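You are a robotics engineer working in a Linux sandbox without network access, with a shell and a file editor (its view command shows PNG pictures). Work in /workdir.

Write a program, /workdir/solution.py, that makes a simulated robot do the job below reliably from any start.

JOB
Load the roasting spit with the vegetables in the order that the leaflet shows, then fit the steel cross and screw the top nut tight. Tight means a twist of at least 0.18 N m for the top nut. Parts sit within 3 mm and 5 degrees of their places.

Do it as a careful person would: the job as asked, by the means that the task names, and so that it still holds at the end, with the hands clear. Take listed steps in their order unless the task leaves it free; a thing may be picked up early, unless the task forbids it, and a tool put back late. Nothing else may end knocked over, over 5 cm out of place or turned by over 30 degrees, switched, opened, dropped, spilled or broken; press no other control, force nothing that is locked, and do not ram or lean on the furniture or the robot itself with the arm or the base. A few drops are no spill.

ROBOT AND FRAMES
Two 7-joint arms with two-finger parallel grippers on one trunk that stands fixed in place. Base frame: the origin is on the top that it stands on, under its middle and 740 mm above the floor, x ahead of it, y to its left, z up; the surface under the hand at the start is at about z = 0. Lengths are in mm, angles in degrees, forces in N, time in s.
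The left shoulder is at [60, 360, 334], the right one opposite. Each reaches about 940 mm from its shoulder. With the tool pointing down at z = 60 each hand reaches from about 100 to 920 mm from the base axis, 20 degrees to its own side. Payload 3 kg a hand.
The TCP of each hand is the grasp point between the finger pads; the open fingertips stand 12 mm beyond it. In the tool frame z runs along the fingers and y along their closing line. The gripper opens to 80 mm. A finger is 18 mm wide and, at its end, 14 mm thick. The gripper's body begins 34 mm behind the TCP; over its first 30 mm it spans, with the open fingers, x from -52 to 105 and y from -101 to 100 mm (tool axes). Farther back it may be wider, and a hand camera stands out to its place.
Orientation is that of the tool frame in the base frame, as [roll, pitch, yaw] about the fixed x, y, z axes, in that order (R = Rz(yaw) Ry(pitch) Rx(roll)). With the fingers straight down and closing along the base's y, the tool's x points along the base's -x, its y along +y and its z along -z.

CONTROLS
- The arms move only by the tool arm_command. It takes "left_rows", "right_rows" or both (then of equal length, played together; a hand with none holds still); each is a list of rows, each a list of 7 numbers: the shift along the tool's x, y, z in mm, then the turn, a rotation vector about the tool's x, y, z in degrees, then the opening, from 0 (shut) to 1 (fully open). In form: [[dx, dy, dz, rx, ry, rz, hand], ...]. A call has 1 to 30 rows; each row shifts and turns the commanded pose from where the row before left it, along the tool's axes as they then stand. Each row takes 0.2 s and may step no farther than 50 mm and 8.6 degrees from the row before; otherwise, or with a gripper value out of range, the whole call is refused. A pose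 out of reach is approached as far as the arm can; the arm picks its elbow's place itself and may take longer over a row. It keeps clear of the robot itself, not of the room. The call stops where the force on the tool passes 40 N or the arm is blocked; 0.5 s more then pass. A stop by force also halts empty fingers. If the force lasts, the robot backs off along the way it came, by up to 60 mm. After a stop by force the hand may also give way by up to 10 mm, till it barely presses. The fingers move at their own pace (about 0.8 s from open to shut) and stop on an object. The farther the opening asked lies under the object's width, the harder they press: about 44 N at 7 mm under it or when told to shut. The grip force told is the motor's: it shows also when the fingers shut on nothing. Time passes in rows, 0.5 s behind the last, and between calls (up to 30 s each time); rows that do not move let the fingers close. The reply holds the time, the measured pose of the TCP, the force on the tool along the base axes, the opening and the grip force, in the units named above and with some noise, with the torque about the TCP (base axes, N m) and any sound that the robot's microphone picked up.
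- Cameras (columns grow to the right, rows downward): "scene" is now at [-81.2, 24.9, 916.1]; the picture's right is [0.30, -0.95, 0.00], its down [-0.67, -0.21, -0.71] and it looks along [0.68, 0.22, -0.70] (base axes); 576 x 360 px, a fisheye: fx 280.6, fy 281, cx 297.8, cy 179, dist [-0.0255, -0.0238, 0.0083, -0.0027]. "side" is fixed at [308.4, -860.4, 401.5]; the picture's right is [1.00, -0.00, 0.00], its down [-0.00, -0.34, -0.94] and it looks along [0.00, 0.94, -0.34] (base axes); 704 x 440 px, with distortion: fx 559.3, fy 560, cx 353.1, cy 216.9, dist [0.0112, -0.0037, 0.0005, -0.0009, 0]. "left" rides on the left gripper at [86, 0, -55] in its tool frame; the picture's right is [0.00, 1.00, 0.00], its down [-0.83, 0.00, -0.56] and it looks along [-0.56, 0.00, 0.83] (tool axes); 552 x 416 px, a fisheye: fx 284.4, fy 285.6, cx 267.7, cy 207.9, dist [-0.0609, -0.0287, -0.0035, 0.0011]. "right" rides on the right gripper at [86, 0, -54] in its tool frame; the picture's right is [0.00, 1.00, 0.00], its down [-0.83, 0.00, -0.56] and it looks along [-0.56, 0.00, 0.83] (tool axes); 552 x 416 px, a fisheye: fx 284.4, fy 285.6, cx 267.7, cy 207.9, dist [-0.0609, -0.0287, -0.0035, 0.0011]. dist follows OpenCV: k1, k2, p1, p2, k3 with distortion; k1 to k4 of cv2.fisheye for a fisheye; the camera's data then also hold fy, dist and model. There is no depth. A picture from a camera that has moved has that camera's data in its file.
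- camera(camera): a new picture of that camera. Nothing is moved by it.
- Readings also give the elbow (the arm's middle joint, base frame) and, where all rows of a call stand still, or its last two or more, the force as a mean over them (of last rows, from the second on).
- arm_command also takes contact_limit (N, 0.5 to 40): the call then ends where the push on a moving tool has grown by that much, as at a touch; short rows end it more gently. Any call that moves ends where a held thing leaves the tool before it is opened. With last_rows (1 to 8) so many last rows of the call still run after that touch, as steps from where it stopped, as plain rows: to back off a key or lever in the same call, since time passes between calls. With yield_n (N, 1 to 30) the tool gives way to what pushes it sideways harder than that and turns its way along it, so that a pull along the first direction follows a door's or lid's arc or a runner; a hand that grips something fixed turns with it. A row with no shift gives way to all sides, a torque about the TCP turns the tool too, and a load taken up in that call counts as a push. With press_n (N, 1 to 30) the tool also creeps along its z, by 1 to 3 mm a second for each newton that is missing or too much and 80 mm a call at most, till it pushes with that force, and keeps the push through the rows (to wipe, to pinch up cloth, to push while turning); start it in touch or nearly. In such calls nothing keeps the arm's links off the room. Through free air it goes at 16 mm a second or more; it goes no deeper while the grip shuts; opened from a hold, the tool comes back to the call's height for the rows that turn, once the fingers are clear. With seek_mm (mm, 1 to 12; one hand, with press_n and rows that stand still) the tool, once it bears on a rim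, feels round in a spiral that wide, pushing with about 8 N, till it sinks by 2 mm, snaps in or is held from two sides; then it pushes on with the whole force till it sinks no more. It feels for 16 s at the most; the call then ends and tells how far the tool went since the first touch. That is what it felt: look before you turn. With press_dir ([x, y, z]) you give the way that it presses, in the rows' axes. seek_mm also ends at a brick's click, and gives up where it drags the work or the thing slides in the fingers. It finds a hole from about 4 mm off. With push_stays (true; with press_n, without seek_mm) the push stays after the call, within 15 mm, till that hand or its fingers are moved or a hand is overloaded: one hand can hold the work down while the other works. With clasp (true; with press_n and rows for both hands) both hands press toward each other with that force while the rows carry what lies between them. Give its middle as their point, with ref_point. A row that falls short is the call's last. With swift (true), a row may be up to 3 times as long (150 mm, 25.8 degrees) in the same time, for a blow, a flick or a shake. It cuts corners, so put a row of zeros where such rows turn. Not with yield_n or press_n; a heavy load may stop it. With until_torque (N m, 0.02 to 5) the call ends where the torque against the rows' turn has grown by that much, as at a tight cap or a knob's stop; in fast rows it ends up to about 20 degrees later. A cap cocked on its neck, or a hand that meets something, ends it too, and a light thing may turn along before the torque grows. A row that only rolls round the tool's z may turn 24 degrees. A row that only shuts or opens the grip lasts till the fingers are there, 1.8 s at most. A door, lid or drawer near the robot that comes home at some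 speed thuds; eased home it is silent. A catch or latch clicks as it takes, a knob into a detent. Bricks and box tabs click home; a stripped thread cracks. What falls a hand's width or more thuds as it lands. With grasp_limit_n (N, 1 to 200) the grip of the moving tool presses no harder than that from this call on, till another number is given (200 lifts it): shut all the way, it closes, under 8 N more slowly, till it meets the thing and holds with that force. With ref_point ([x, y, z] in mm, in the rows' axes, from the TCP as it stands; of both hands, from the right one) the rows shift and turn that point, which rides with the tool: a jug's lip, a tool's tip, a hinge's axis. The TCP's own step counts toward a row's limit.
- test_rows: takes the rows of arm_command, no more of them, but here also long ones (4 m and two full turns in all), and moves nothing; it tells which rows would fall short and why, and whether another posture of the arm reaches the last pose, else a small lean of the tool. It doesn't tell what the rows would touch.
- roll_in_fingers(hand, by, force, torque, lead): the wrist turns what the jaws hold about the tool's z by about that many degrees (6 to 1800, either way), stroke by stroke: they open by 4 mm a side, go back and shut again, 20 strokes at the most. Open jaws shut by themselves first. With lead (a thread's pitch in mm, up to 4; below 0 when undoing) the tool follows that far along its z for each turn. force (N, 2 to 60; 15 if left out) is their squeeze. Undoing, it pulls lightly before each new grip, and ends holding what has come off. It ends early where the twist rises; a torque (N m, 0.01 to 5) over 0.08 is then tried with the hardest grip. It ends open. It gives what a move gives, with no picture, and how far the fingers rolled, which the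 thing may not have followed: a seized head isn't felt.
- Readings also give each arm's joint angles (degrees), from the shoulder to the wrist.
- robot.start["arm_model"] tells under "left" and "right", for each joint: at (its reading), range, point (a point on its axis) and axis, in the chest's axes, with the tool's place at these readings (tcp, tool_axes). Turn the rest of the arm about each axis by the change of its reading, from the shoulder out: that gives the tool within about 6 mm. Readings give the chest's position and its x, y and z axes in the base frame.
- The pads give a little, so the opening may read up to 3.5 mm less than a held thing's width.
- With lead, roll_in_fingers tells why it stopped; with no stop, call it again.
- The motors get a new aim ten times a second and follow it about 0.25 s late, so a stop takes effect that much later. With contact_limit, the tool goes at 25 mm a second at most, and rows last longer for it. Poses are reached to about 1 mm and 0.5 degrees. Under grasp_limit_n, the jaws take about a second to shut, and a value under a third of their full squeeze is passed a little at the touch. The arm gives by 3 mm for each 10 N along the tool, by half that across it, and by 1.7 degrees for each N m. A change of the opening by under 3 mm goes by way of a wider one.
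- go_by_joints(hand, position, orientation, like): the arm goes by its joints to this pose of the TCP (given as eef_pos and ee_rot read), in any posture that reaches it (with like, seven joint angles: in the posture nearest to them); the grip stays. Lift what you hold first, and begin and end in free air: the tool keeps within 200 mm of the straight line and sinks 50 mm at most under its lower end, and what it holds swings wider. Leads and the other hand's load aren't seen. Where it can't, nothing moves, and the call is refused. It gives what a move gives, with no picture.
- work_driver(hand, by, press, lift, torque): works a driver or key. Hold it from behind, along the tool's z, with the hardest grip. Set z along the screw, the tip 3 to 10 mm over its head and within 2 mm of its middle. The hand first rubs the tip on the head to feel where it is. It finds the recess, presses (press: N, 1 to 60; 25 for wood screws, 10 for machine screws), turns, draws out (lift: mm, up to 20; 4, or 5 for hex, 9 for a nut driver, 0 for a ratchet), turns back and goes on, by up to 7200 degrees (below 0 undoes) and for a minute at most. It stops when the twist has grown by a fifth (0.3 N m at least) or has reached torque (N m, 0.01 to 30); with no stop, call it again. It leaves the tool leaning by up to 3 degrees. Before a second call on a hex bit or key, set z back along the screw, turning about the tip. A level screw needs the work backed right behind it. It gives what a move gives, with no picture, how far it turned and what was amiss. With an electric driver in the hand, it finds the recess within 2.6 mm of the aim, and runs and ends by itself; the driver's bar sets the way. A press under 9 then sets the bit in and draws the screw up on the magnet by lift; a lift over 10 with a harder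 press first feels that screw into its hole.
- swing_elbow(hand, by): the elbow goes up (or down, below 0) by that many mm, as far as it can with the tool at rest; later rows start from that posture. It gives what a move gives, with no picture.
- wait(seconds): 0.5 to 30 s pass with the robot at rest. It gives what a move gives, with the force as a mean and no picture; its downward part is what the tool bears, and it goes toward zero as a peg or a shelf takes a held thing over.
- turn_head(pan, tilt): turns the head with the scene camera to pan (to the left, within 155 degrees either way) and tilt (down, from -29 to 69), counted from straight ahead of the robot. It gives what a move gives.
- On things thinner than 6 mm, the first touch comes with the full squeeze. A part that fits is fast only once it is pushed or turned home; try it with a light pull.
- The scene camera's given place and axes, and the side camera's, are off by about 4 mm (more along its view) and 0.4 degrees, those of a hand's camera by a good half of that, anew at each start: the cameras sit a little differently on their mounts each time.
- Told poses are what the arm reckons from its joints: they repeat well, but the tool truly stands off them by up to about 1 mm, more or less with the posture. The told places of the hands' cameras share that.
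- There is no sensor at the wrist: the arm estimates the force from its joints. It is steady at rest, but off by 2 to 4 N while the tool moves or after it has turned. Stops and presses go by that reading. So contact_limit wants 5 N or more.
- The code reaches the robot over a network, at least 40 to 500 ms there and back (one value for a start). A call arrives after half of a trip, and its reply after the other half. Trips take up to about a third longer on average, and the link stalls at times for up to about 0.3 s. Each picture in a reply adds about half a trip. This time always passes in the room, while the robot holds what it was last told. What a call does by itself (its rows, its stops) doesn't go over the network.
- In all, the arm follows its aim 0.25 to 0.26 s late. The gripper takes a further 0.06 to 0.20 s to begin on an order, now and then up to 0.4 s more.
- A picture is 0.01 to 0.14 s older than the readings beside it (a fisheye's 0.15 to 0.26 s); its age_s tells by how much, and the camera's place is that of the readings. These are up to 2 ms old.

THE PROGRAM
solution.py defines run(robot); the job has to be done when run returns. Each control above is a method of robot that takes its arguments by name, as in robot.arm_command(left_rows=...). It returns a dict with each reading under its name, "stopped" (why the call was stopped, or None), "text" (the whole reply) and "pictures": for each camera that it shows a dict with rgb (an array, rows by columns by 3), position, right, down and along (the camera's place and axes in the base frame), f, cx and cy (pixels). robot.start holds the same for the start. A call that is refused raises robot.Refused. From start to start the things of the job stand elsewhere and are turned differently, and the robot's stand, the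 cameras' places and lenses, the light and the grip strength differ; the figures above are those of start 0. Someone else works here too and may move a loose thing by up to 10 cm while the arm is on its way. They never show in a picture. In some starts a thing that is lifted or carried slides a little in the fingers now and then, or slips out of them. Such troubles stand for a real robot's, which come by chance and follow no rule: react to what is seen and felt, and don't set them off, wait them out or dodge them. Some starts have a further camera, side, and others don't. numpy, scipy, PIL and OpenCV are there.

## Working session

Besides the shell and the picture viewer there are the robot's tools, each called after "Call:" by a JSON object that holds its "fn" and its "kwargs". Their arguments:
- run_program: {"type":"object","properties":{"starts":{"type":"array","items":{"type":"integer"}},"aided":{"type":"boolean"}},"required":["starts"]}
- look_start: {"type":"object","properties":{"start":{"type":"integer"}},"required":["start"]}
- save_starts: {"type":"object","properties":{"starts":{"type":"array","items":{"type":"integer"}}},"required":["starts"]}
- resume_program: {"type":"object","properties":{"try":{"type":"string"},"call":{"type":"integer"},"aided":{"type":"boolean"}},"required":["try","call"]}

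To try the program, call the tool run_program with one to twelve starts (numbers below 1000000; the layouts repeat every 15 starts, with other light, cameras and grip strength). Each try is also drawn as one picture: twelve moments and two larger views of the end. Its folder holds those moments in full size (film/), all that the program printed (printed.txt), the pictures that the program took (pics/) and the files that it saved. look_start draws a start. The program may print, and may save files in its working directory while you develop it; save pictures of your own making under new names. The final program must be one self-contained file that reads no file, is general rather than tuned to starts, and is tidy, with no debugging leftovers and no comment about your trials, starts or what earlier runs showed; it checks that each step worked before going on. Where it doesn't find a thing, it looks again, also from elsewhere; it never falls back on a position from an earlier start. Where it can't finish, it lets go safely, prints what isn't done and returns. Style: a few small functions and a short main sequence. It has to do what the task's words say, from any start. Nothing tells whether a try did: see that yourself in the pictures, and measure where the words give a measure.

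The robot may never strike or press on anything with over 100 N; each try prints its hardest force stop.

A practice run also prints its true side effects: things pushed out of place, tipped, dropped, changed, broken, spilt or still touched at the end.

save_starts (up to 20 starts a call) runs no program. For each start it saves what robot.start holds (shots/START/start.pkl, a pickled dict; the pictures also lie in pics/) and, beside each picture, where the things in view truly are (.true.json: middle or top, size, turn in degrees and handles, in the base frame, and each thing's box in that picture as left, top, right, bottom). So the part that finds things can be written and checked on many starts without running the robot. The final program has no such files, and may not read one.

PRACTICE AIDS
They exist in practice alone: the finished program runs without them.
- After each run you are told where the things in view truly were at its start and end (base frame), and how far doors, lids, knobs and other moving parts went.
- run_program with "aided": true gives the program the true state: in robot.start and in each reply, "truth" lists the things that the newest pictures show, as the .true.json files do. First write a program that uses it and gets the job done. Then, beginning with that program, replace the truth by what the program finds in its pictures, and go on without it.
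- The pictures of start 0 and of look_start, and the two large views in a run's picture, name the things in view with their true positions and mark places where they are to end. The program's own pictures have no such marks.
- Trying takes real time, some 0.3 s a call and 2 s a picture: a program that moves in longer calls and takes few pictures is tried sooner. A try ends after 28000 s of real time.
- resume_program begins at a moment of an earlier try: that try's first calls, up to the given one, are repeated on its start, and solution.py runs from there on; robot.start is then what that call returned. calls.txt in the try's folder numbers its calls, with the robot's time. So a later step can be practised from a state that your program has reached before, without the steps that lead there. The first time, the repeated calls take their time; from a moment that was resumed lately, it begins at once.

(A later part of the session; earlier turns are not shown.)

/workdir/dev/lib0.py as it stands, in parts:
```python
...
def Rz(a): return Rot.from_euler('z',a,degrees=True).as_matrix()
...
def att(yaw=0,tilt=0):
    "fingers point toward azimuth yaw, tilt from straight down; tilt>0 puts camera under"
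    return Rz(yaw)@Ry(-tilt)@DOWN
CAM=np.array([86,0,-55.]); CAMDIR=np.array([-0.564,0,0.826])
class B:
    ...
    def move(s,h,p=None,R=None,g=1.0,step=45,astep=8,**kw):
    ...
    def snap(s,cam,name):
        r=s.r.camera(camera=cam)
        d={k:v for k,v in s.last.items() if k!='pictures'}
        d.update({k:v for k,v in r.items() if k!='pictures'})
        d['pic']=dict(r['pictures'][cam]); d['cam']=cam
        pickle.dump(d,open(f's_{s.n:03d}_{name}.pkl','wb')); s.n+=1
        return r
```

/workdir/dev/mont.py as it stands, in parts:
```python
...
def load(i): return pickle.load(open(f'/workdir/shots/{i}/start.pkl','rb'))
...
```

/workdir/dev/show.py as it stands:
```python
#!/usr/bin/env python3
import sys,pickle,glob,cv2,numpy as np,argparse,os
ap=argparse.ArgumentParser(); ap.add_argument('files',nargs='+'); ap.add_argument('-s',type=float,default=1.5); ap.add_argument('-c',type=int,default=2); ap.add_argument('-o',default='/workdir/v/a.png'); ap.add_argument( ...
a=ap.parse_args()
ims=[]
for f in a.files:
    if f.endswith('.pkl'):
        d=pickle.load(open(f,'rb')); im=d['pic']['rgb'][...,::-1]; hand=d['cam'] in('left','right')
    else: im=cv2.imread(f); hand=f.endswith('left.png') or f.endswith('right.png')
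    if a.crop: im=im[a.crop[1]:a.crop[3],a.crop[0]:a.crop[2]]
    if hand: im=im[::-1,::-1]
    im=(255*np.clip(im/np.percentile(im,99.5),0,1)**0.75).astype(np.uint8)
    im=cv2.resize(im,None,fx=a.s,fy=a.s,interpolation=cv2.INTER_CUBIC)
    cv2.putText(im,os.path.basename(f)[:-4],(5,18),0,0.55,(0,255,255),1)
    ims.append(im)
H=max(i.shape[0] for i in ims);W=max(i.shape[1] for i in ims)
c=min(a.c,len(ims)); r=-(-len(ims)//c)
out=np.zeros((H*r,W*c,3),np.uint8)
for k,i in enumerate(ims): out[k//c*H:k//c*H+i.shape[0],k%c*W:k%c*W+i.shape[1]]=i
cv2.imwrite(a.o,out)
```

View /workdir/v/a.png

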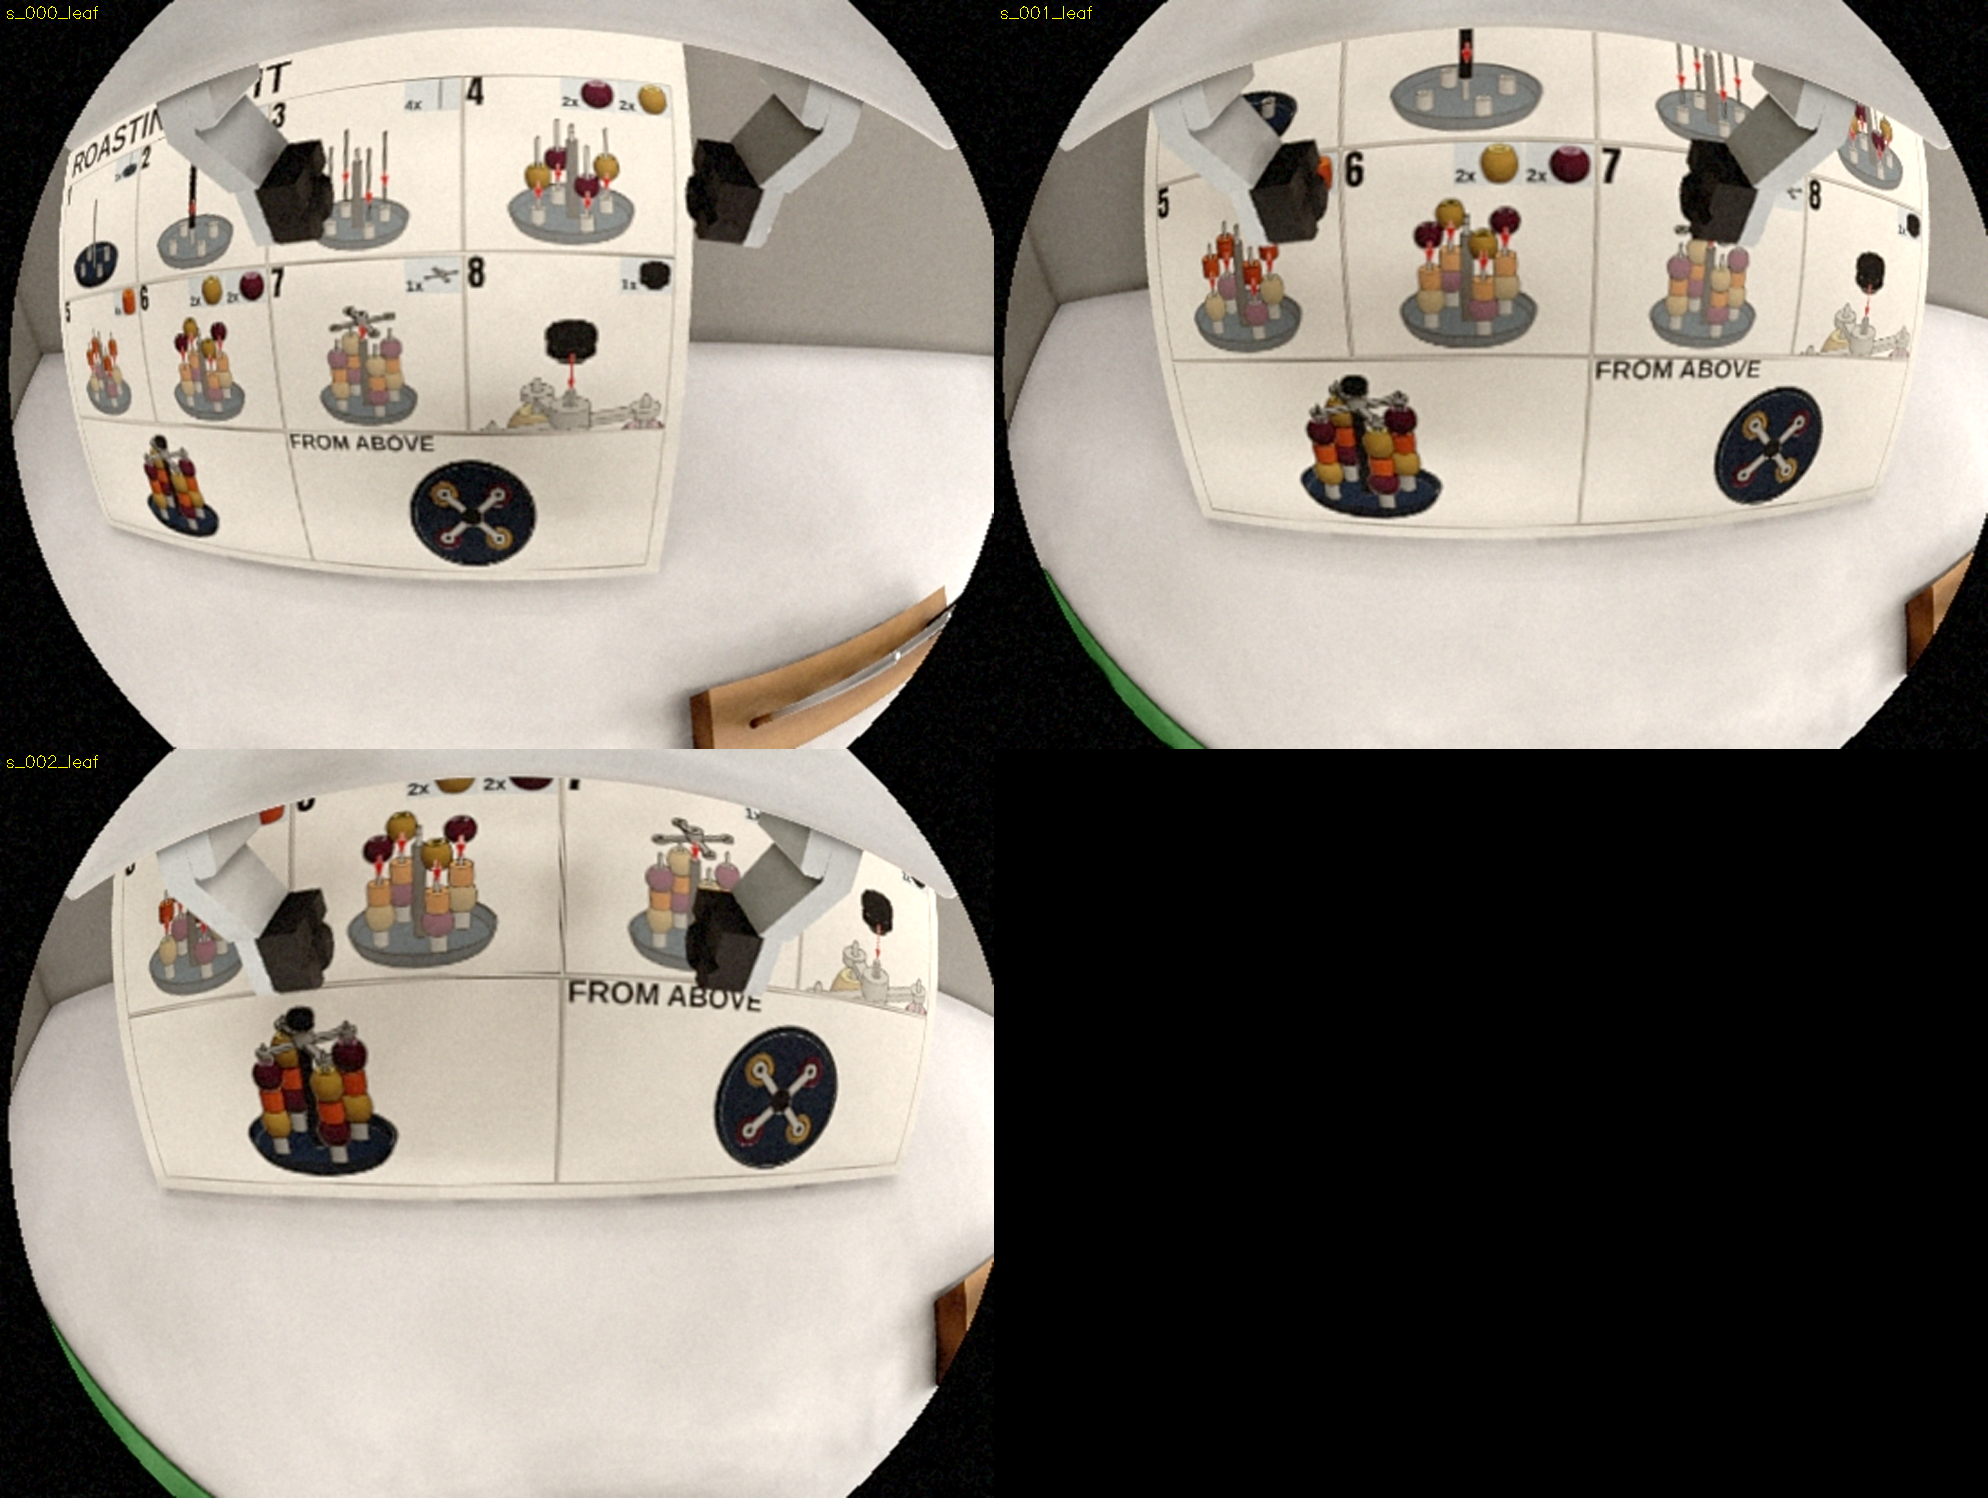

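View /workdir/v/b.png

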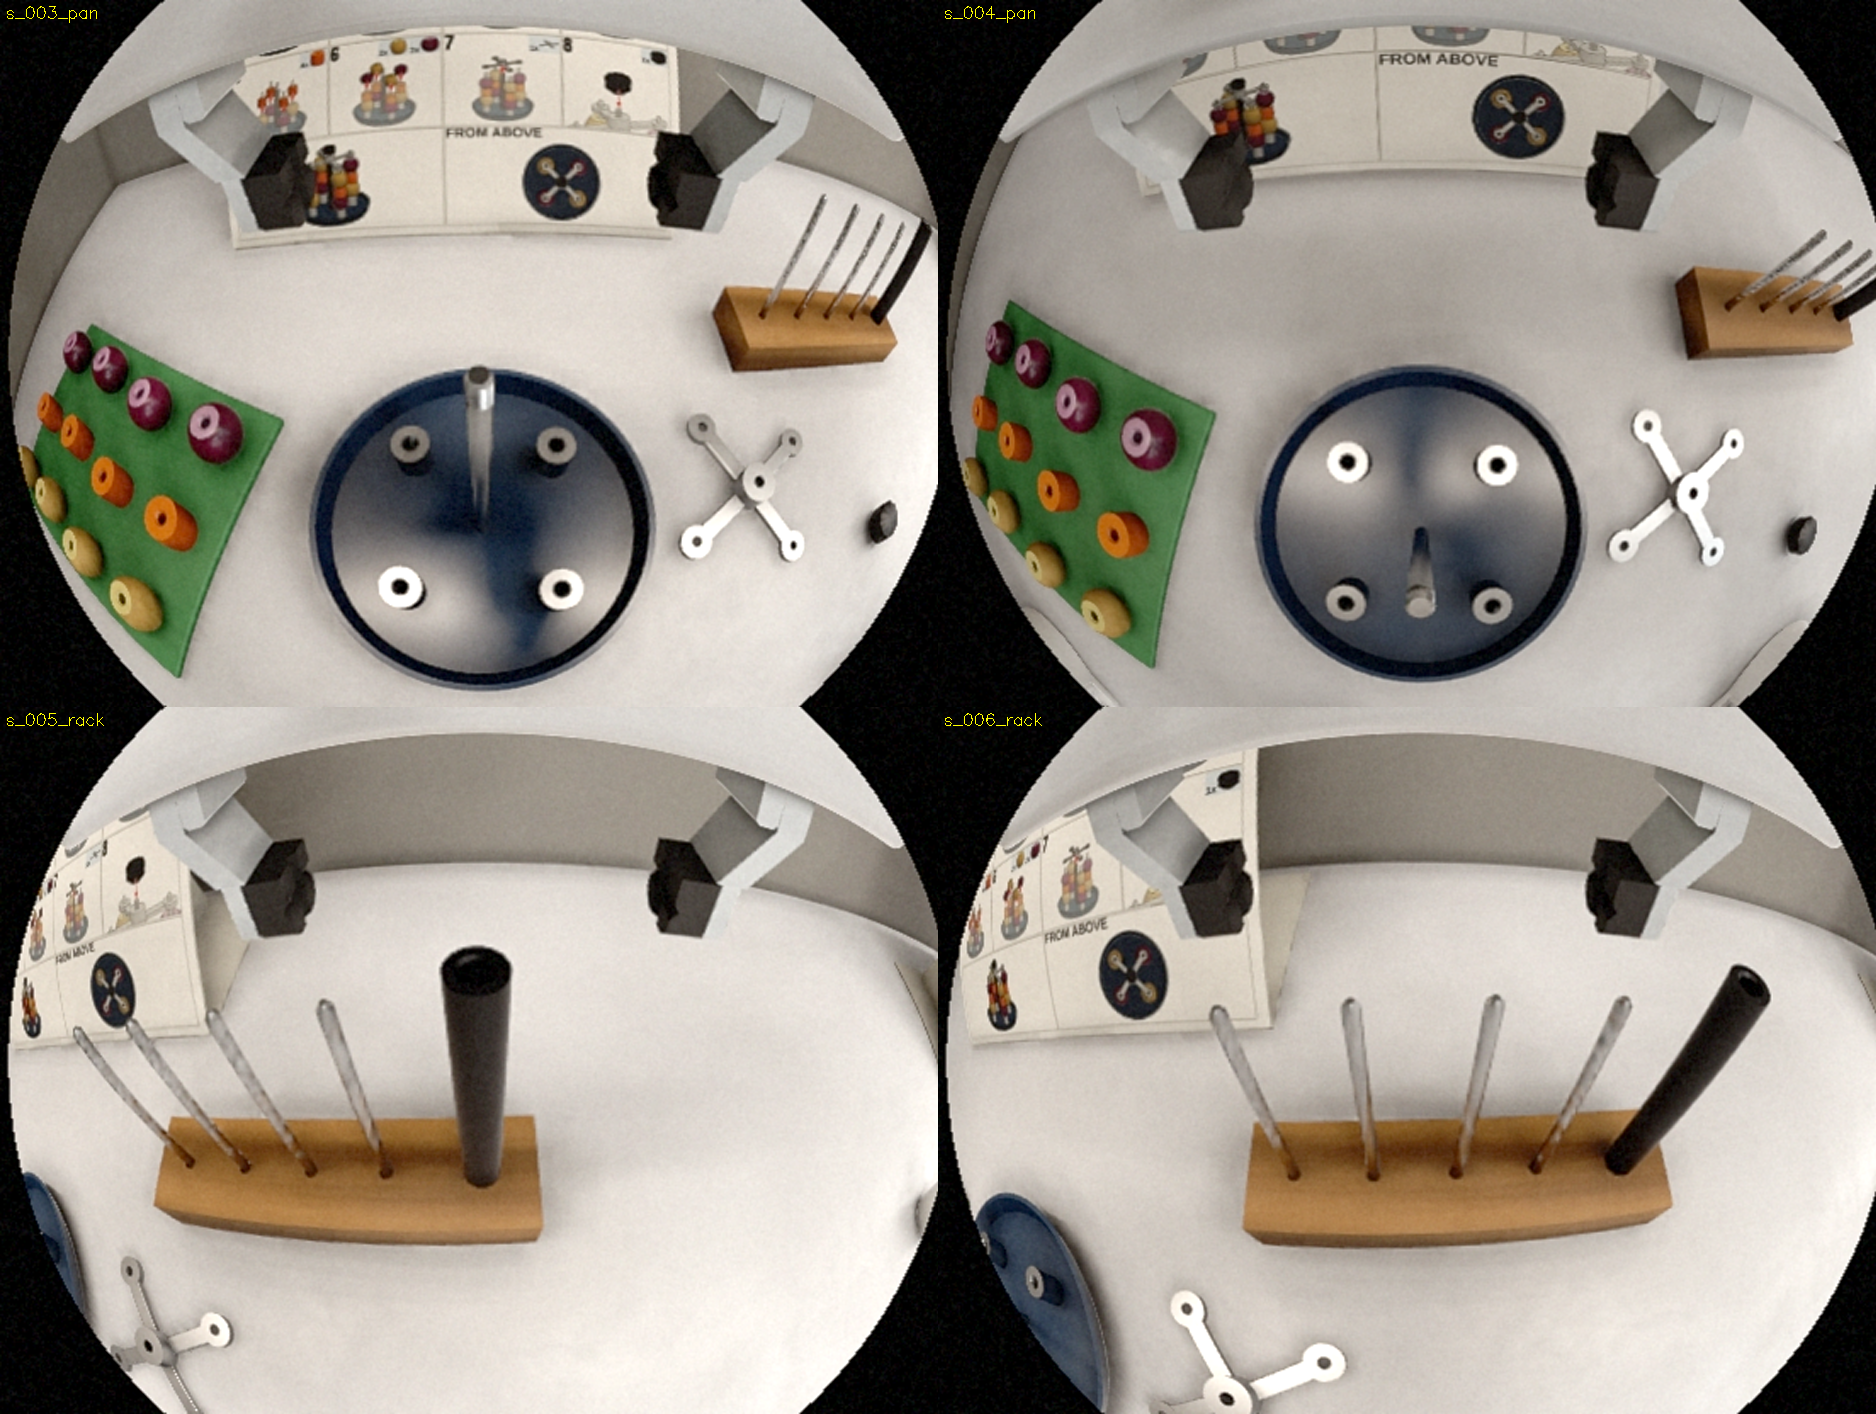

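View /workdir/v/c.png

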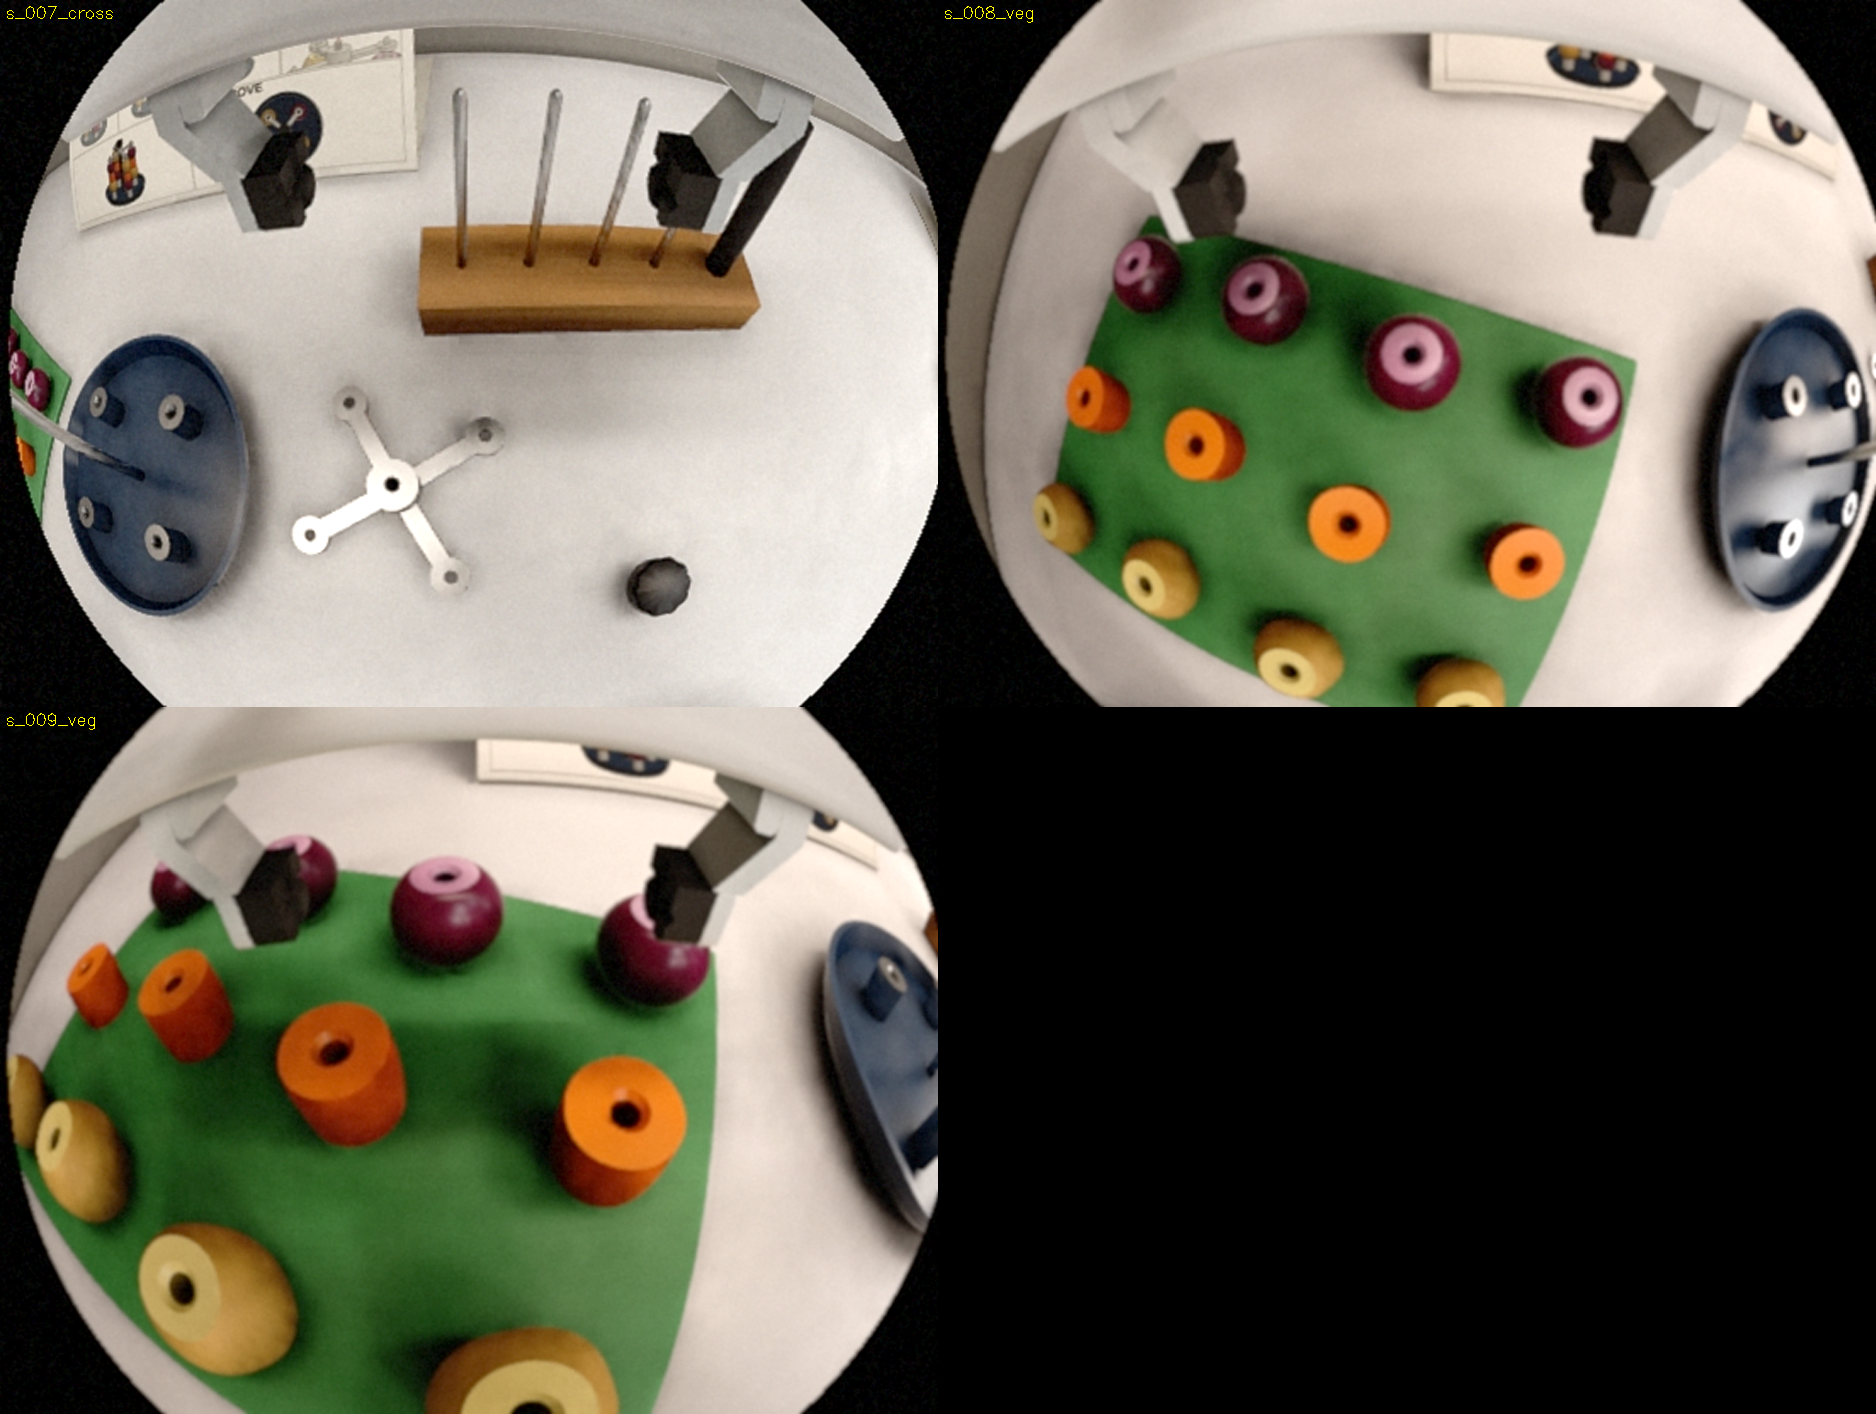

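View /workdir/v/d.png

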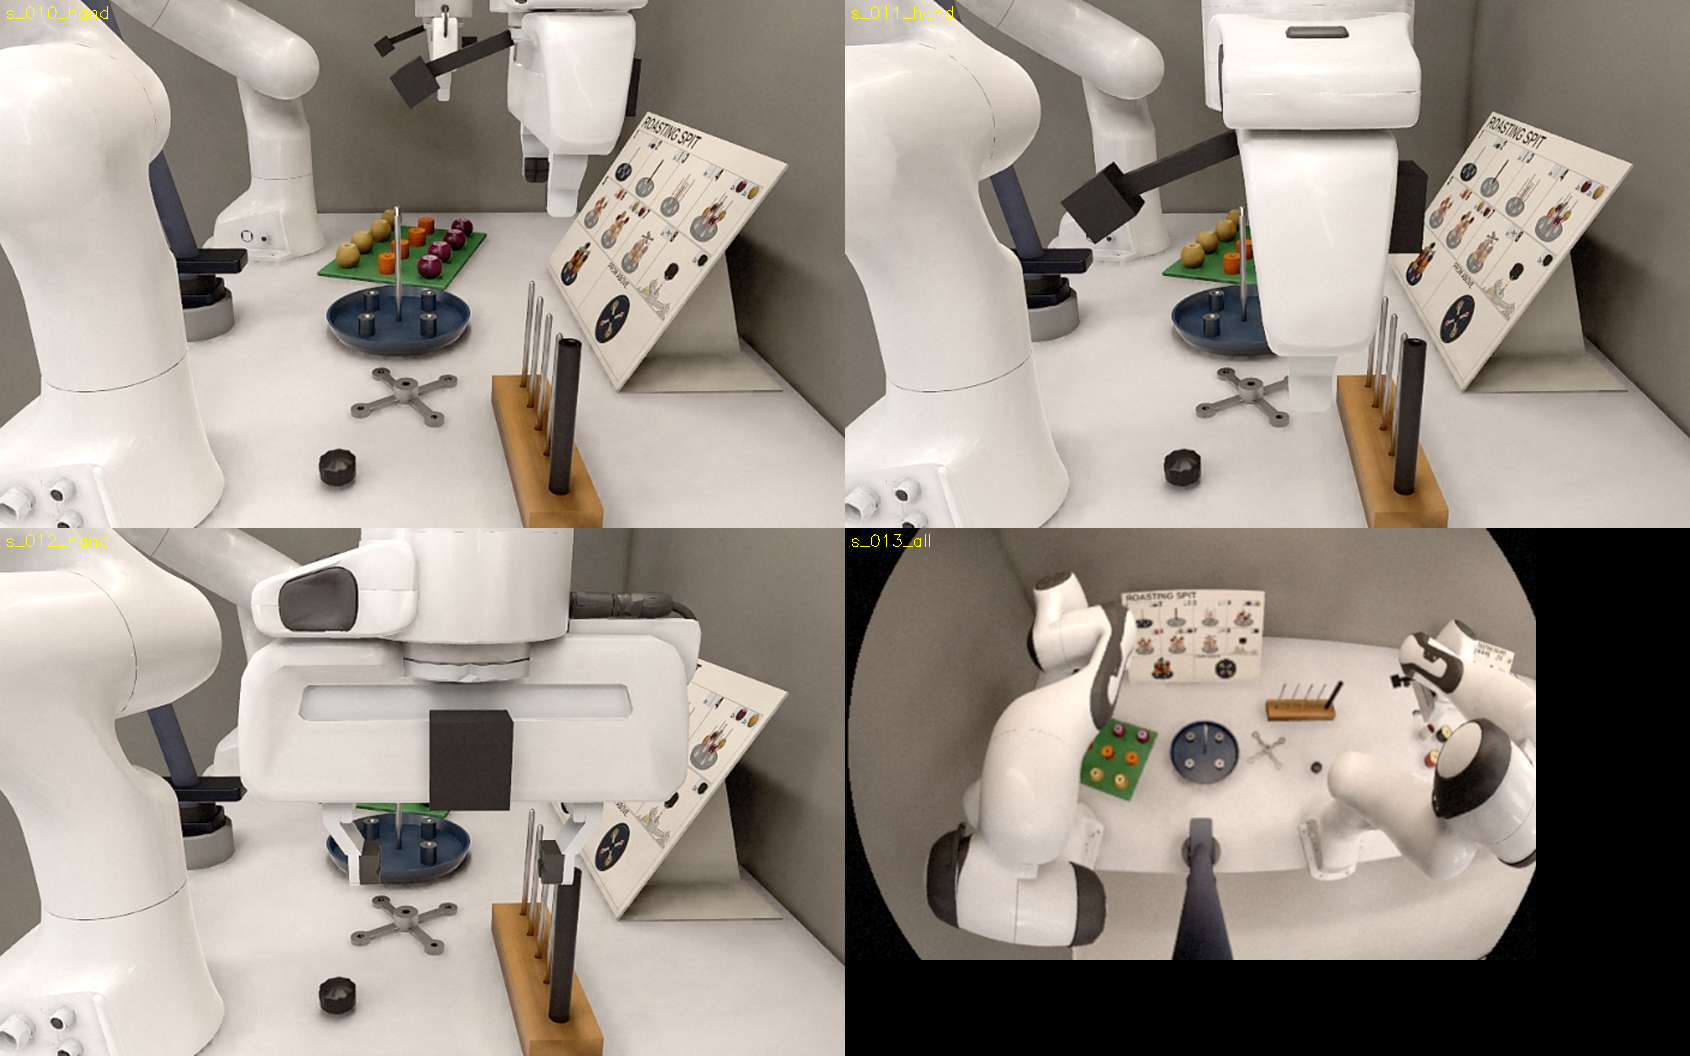

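```bash
cd /workdir; cat > dev/e2.py <<'E'
def run(robot):
    b=B(robot)
    P=np.array([282,-10,0.])
    b.move('left',[450,450,300]); b.move('right',[450,0,300])
    def view(h,c,yaw,tilt,back,z,name):
        R=att(yaw,tilt); cam=np.array([c[0],c[1],z])-Rz(yaw)@[back,0,0]
        b.move(h,cam-R@CAM,R); robot.wait(seconds=0.5); b.last=robot.wait(seconds=0.5); b.snap(h,name)
    for yaw,tilt,back,z in [(0,0,90,270),(-30,-20,20,300),(45,0,90,270),(90,-10,40,290),(135,0,90,270),(180,0,90,270),(225,0,90,270),(135,0,130,270),(45,20,200,240),(45,-20,0,400)]:
        view('right',P,yaw,tilt,back,z,'pan')
    b.move('right',[270,-170,220],att(90,0))
    b.move('right',[282,-60,170],att(90,20)); b.snap('right','post')
    b.move('right',[282,-130,170],att(90,20))
    b.move('right',[282,-130,80],att(90,20)); b.snap('right','panside')
    b.move('right',[282,-170,200],att(60,0))
    C=[275,-175]
    for yaw,tilt,back,z in [(45,-20,20,170),(45,0,90,110),(90,0,90,110),(135,0,90,110),(45,-20,20,170)]:
        view('right',C,yaw,tilt,back,z,'cross')
    N=[225,-315]
    for yaw,tilt,back,z in [(20,-30,0,170),(20,-30,40,140)]:
        view('right',N,yaw,tilt,back,z,'nut')
    b.move('right',[380,-200,300],att(20,0))
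    b.move('right',[380,-30,300],att(0,0),g=0.3)
    b.move('left',[380,200,270],att(-90,45)); b.snap('left','hand')
    b.move('left',[380,130,270],att(-90,55)); b.snap('left','hand')
    b.move('right',[380,-30,300],att(45,0),g=0.6); b.snap('left','hand')
    b.move('right',[380,30,300],att(90,0),g=0.1); robot.wait(seconds=1); b.snap('left','hand'); b.snap('right','fing')
E
cat dev/lib0.py dev/e2.py > solution.py
cat > dev/cam.py <<'E'
import numpy as np, pickle, cv2, glob
from scipy.spatial.transform import Rotation as Rot
np.set_printoptions(precision=2, suppress=True, linewidth=160)
class Pic:
    def __init__(s,f,corr=np.zeros(6)):
        s.d=pickle.load(open(f,'rb')) if isinstance(f,str) else {'pic':f}; p=s.p=s.d['pic']; s.rgb=p['rgb']; s.set(corr)
    def set(s,c):
        p=s.p; A=np.array([p['right'],p['down'],p['along']]).T; u,_,v=np.linalg.svd(A); A=u@v
        s.pos=np.array(p['position'])+A@c[:3]; s.A=A@Rot.from_rotvec(c[3:6],degrees=True).as_matrix()
        e=c[6:] if len(c)>6 else np.zeros(5)
        s.f=np.array([p['f']+e[0],p['fy']+e[0]+e[4]]); s.c=np.array([p['cx']+e[1],p['cy']+e[2]]); s.k=np.array(p['dist'],float).copy(); s.k[0]+=e[3]/100
    def proj(s,X):
        v=(np.asarray(X,float)-s.pos)@s.A; r=np.hypot(v[...,0],v[...,1])+1e-9
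        if s.p['model']!='fisheye':
            x=v[...,:2]/v[...,2:]; r2=(x**2).sum(-1,keepdims=True); return x*(1+s.k[0]*r2+s.k[1]*r2**2)*s.f+s.c
        t=np.arctan2(r,v[...,2]); t2=t*t
        td=t*(1+t2*(s.k[0]+t2*(s.k[1]+t2*(s.k[2]+t2*s.k[3]))))
        return v[...,:2]*(td/r)[...,None]*s.f+s.c
    def ray(s,px):
        x=(np.asarray(px,float)-s.c)/s.f; td=np.linalg.norm(x,axis=-1)+1e-9; t=td.copy()
        if s.p['model']!='fisheye':
            x=x/(1+s.k[0]*td**2)[...,None]; v=np.concatenate([x,np.ones_like(x[...,:1])],-1); return v/np.linalg.norm(v,axis=-1,keepdims=True)@s.A.T
        for _ in range(20):
            t2=t*t; t=td/(1+t2*(s.k[0]+t2*(s.k[1]+t2*(s.k[2]+t2*s.k[3]))))
        return np.concatenate([x*(np.sin(t)/td)[...,None],np.cos(t)[...,None]],-1)@s.A.T
    def onz(s,px,z):
        r=s.ray(px); return s.pos+r*((z-s.pos[2])/r[...,2])[...,None]
    def ortho(s,c,half,res,u=(0,-1,0),v=(-1,0,0)):
        g=np.arange(-half,half+res/2,res); X=np.array(c,float)+g[None,:,None]*np.array(u)+g[:,None,None]*np.array(v)
        m=s.proj(X).astype(np.float32); return cv2.remap(s.rgb,m[...,0],m[...,1],cv2.INTER_CUBIC)
def nice(im,g=0.75): return (255*np.clip(im[...,::-1]/np.percentile(im,99.5),0,1)**g).astype(np.uint8).copy()
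def grid(im,half,res,step=10):
    im=im.copy()
    for k in np.arange(-(half//step)*step,half+1e-6,step):
        i=int(round((k+half)/res)); 
        for j in np.arange(-(half//step)*step,half+1e-6,step):
            cv2.circle(im,(i,int(round((j+half)/res))),1,(0,255,0) if k and j else (0,0,255),-1)
    return im
def tile(ims,c,o='/workdir/v/a.png'):
    H=max(i.shape[0] for i in ims);W=max(i.shape[1] for i in ims); r=-(-len(ims)//c)
    out=np.zeros((H*r,W*c,3),np.uint8)
    for k,i in enumerate(ims): out[k//c*H:k//c*H+i.shape[0],k%c*W:k%c*W+i.shape[1]]=i
    cv2.imwrite(o,out)
E
python3 - <<'E'
import sys; sys.path.insert(0,'dev')
from cam import *
p=Pic('runs/002_start0/s_007_cross.pkl')
f=lambda x,y:(551-x/1.7,415-y/1.7)
print(p.onz(f(392,484),20),p.onz(f(660,585),20))
E
```

```text
[ 293.26 -192.75   20.  ] [ 233.09 -334.91   20.  ]
```

```bash
cd /workdir; sed -i 's/C=\[275,-175\]/C=[293,-193]/; s/N=\[225,-315\]/N=[233,-335]/; s/(45,0,90,110),(90,0,90,110),(135,0,90,110)/(45,0,100,120),(90,0,100,110),(135,0,100,120)/; s/\[(20,-30,0,170),(20,-30,40,140)\]/[(20,-30,-30,250),(90,-30,0,170),(90,-10,70,120),(90,-30,0,300)]/' dev/e2.py; cat dev/lib0.py dev/e2.py > solution.py
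```

```text
(no output)
```

Call:
{"fn": "run_program", "kwargs": {"starts": [0], "aided": true}}

```text
start 0: the program ran to its end; ended at 111 s after 97 calls; force stops 0; side effects: none; picture: runs/003_start0/film.png
truly, at the start (base frame, mm): spit pan middle [282.0, -10.0, 88.0], turned -91.0 degrees; post sleeve middle [427.0, -395.0, 101.0], turned -88.0 degrees; skewer middle [423.0, -229.0, 81.0], turned -88.0 degrees; new potato middle [190.0, 220.0, 27.0], turned -108.0 degrees; carrot chunk middle [259.0, 194.0, 22.0], turned -108.0 degrees; red onion middle [329.0, 168.0, 25.0], turned -108.0 degrees; skewer middle [424.0, -269.0, 81.0], turned -88.0 degrees; red onion middle [347.0, 242.0, 25.0], turned -28.0 degrees; carrot chunk middle [278.0, 268.0, 22.0], turned -28.0 degrees; new potato middle [208.0, 294.0, 27.0], turned -28.0 degrees; skewer middle [425.0, -309.0, 81.0], turned -88.0 degrees; new potato middle [238.0, 365.0, 27.0], turned 52.0 degrees; carrot chunk middle [307.0, 338.0, 22.0], turned 52.0 degrees; red onion middle [376.0, 312.0, 25.0], turned 52.0 degrees; skewer middle [427.0, -349.0, 81.0], turned -88.0 degrees; red onion middle [395.0, 386.0, 25.0], turned 132.0 degrees
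truly, at the end (base frame, mm): spit pan middle [282.0, -10.0, 88.0], turned -91.0 degrees; post sleeve middle [427.0, -395.0, 101.0], turned -88.0 degrees; skewer middle [423.0, -229.0, 81.0], turned -88.0 degrees; new potato middle [190.0, 220.0, 27.0], turned -108.0 degrees; carrot chunk middle [259.0, 194.0, 22.0], turned -108.0 degrees; red onion middle [329.0, 168.0, 25.0], turned -108.0 degrees; skewer middle [424.0, -269.0, 81.0], turned -88.0 degrees; red onion middle [347.0, 242.0, 25.0], turned -28.0 degrees; carrot chunk middle [278.0, 268.0, 22.0], turned -28.0 degrees; new potato middle [208.0, 294.0, 27.0], turned -28.0 degrees; skewer middle [425.0, -309.0, 81.0], turned -88.0 degrees; new potato middle [238.0, 365.0, 27.0], turned 52.0 degrees; carrot chunk middle [307.0, 338.0, 22.0], turned 52.0 degrees; red onion middle [376.0, 312.0, 25.0], turned 52.0 degrees; skewer middle [427.0, -349.0, 81.0], turned -88.0 degrees; red onion middle [395.0, 386.0, 25.0], turned 132.0 degrees
.9 q [-6.0, -53.2, 57.3, 169.6, 51.6, 59.0, -55.3] None t 57.8 real 1.9
right move [ 322.7 -163.3   88.9] err [-0.4  0.7 -0.6] ang 0.43 F [-1.0, 0.8, -0.5] w 79.9 q [-54.5, -34.5, 101.8, 152.5, 43.3, 52.7, -38.8] None t 59.2 real 2.3
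right move [ 283.1 -202.9   65. ] err [-0.1 -0.2  0.3] ang 0.24 F [0.3, 1.3, -1.9] w 79.9 q [-47.1, -16.2, 103.2, 170.5, 71.4, 16.8, -58.8] None t 63.0 real 1.4
right move [ 293. -207.   55.] err [ 0.2 -0.2  0.3] ang 0.10 F [-2.9, -2.2, -1.2] w 79.9 q [-65.7, -14.4, 118.9, 168.6, 71.3, 13.5, -106.9] None t 67.4 real 1.9
right move [ 302.9 -202.9   65. ] err [-0.5  0.4 -1.1] ang 0.46 F [-2.6, -2.5, -1.5] w 79.9 q [-67.0, -8.8, 115.9, 170.3, 54.0, 9.6, -139.8] None t 71.9 real 1.8
right move [ 322.7 -163.3   88.9] err [ 0.4 -0.1  0.5] ang 0.22 F [-0.1, -0.9, -3.5] w 79.9 q [-52.0, -43.6, 100.2, 151.6, 51.1, 58.8, -44.2] None t 77.5 real 2.9
right move [ 305.34 -308.67  159.37] err [-0.44 -0.03 -0.27] ang 0.26 F [-1.6, 1.1, -1.5] w 79.9 q [-55.2, -47.1, 77.2, 159.4, 38.2, 76.0, -40.3] None t 81.5 real 1.2
right move [ 233.   -288.02   79.37] err [ 1.1  -0.68  1.83] ang 1.16 F [-0.6, -3.4, -2.0] w 79.9 q [-9.1, -91.3, 111.8, 173.9, 81.7, 88.0, -91.4] None t 86.5 real 2.3
right move [ 233.   -329.86   50.9 ] err [ 1.7  40.96 29.6 ] ang 19.56 F [-2.1, -2.6, -3.3] w 79.9 q [-6.8, -98.6, 114.2, 173.7, 85.2, 95.7, -92.8] None t 89.9 real 0.9
right move [ 233.   -288.02  209.37] err [   1.2    -0.68 -125.87] ang 1.62 F [-2.4, -1.4, -3.4] w 79.9 q [-6.7, -98.6, 113.4, 173.9, 84.4, 95.9, -92.8] None t 93.3 real 1.0
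right move [ 380. -200.  300.] err [ -89.   -54.5 -133.2] ang 45.59 F [-0.6, 0.1, -2.3] w 79.9 q [-31.1, -85.7, 83.1, 166.1, 63.1, 86.9, -77.9] None t 97.3 real 1.5
right move [380. -30. 300.] err [-1.   0.   1.2] ang 0.22 F [0.9, 1.3, -1.1] w 24.3 q [-42.1, -65.7, 70.8, 132.8, 59.6, 86.4, 1.9] None t 100.2 real 3.5
left move [380. 200. 270.] err [ 0.3  0.2 -0.3] ang 0.10 F [0.5, 1.5, -0.3] w 79.9 q [36.9, -34.7, -26.6, 165.6, 44.2, 43.7, -109.0] None t 103.5 real 2.6
left move [380. 130. 270.] err [ 0.6 -0.1 -0.1] ang 0.27 F [-0.7, 0.4, -0.9] w 79.9 q [52.0, -29.2, -30.6, 162.9, 66.2, 39.0, -120.5] None t 104.8 real 1.0
right move [380. -30. 300.] err [ 0.   0.3 -0.3] ang 0.33 F [-1.2, 0.2, -2.2] w 48.3 q [-39.3, -57.2, 71.4, 133.3, 54.3, 80.1, -39.6] None t 106.9 real 1.5
right move [380.  30. 300.] err [ 0.  -0.3 -0.3] ang 0.30 F [-1.6, -3.0, -1.1] w 8.6 q [-40.0, -48.2, 78.1, 126.0, 49.0, 74.3, -74.9] None t 109.0 real 1.8
```

```bash
cd /workdir; R=runs/003_start0; cut -c1-250 $R/printed.txt | head -18; ls $R; dev/show.py $R/s_00[0-9]*.pkl  -s 1.1 -c 3 -o v/a.png; dev/show.py $R/s_01[0-5]*.pkl -s 1.6 -o v/b.png;  dev/show.py $R/s_01[8-9]*.pkl $R/s_02[1-5]*.pkl -s 1.3 -c 3 -o v/c.png
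```

```text
left move [450. 450. 300.] err [-0.1 -0.8 -0.2] ang 0.00 F [1.1, -1.4, -2.0] w 79.9 q [-16.2, -23.8, 3.2, 148.3, 1.5, 55.3, -14.1] None t 1.0 real 0.9
right move [450.   0. 300.] err [-0.4  0.1  0. ] ang 0.36 F [0.3, 1.3, -2.3] w 79.9 q [36.6, -1.1, 6.1, 124.9, 0.1, 55.9, 42.7] None t 2.3 real 0.9
right move [278. -10. 215.] err [-0.8 -0.6  0.8] ang 0.14 F [1.7, 0.7, -1.1] w 79.9 q [43.4, -13.2, 15.2, 152.0, 5.3, 40.9, 54.3] None t 4.0 real 1.3
right move [318.38 -31.   218.9 ] err [ 0.32  0.3  -0.4 ] ang 0.15 F [-1.3, 1.4, -1.0] w 79.9 q [39.4, -8.9, 6.3, 146.7, 26.8, 50.7, 56.9] None t 8.3 real 1.3
right move [279.17 -12.83 215.  ] err [-0.57  0.23  0.  ] ang 0.20 F [0.4, 0.5, 0.0] w 79.9 q [46.2, -13.1, 12.0, 152.3, 4.2, 40.6, 9.5] None t 13.6 real 2.0
right move [282.    25.14 220.9 ] err [-0.6  -0.24 -0.2 ] ang 0.24 F [-3.0, -2.3, -2.6] w 79.9 q [49.0, -4.0, 12.6, 139.6, -5.1, 53.2, -25.2] None t 18.0 real 1.5
right move [284.83 -12.83 215.  ] err [ 0.67 -0.27  0.6 ] ang 0.44 F [-2.0, -2.2, -1.5] w 79.9 q [55.1, -12.2, 2.0, 151.5, 0.5, 41.0, -78.6] None t 22.4 real 1.6
right move [286. -10. 215.] err [ 0.2  0.5 -0.3] ang 0.17 F [-4.1, -4.3, -1.3] w 79.9 q [59.5, -11.7, -2.5, 151.2, -0.6, 40.5, -122.5] None t 26.7 real 1.6
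right move [284.83  -7.17 215.  ] err [-0.13 -0.13 -0.5 ] ang 0.32 F [-1.4, -4.0, -2.4] w 79.9 q [64.0, -11.5, -6.7, 151.0, -1.9, 40.5, -166.4] None t 31.1 real 1.9
right move [313.11 -41.11 215.  ] err [-0.31 -0.19 -0.1 ] ang 0.00 F [-3.8, -4.2, -0.8] w 79.9 q [50.2, -13.4, 1.5, 153.0, 0.6, 40.5, -83.8] None t 36.6 real 2.8
right move [211.02 -80.98 217.73] err [ 0.98  0.08 -0.63] ang 0.60 F [-1.7, -0.5, -1.0] w 79.9 q [14.3, -76.8, 71.7, 173.7, 79.3, 60.5, -27.9] None t 42.6 real 3.3
right move [325.84  33.84 318.9 ] err [ 0.86 -0.84  0.7 ] ang 0.30 F [-2.2, -0.8, -1.5] w 79.9 q [-44.7, -46.2, 81.8, 114.6, 39.1, 97.2, -22.6] None t 46.9 real 1.8
right move [ 270. -170.  220.] err [ 0.2  0.  -0.2] ang 0.57 F [-1.4, -2.1, -1.0] w 79.9 q [-3.0, -57.6, 53.0, 169.6, 48.8, 64.7, -84.1] None t 51.5 real 2.1
right move [282. -60. 170.] err [-0.3 -0.9  0.7] ang 0.41 F [-2.3, -2.2, 0.6] w 79.9 q [-7.5, -33.3, 67.8, 162.9, 78.8, 40.4, -96.5] None t 52.8 real 2.1
right move [ 282. -130.  170.] err [-0.6  0.2 -0.7] ang 0.26 F [-1.9, -1.9, -0.8] w 79.9 q [-3.5, -39.5, 57.1, 171.4, 77.9, 46.0, -103.5] None t 54.0 real 1.3
right move [ 282. -130.   80.] err [ 0.5 -0.1 -0.3] ang 0.22 F [-2.2, -1.4, 0.3] w 79.9 q [-17.1, 7.0, 69.9, 162.8, 99.3, 5.7, -136.8] None t 55.6 real 1.8
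right move [ 282. -170.  200.] err [-0.4 -0.6  0.2] ang 0.62 F [-1.3, -1.2, -2.1] w 79.9 q [-6.0, -53.2, 57.3, 169.6, 51.6, 59.0, -55.3] None t 57.8 real 1.9
right move [ 322.7 -163.3   88.9] err [-0.4  0.7 -0.6] ang 0.43 F [-1.0, 0.8, -0.5] w 79.9 q [-54.5, -34.5, 101.8, 152.5, 43.3, 52.7, -38.8] None t 59.2 real 2.3
calls.txt
film
film.png
pics
printed.txt
s_000_pan.pkl
s_001_pan.pkl
s_002_pan.pkl
s_003_pan.pkl
s_004_pan.pkl
s_005_pan.pkl
s_006_pan.pkl
s_007_pan.pkl
s_008_pan.pkl
s_009_pan.pkl
s_010_post.pkl
s_011_panside.pkl
s_012_cross.pkl
s_013_cross.pkl
s_014_cross.pkl
s_015_cross.pkl
s_016_cross.pkl
s_017_nut.pkl
s_018_nut.pkl
s_019_nut.pkl
s_020_nut.pkl
s_021_hand.pkl
s_022_hand.pkl
s_023_hand.pkl
s_024_hand.pkl
s_025_fing.pkl
solution.py
```

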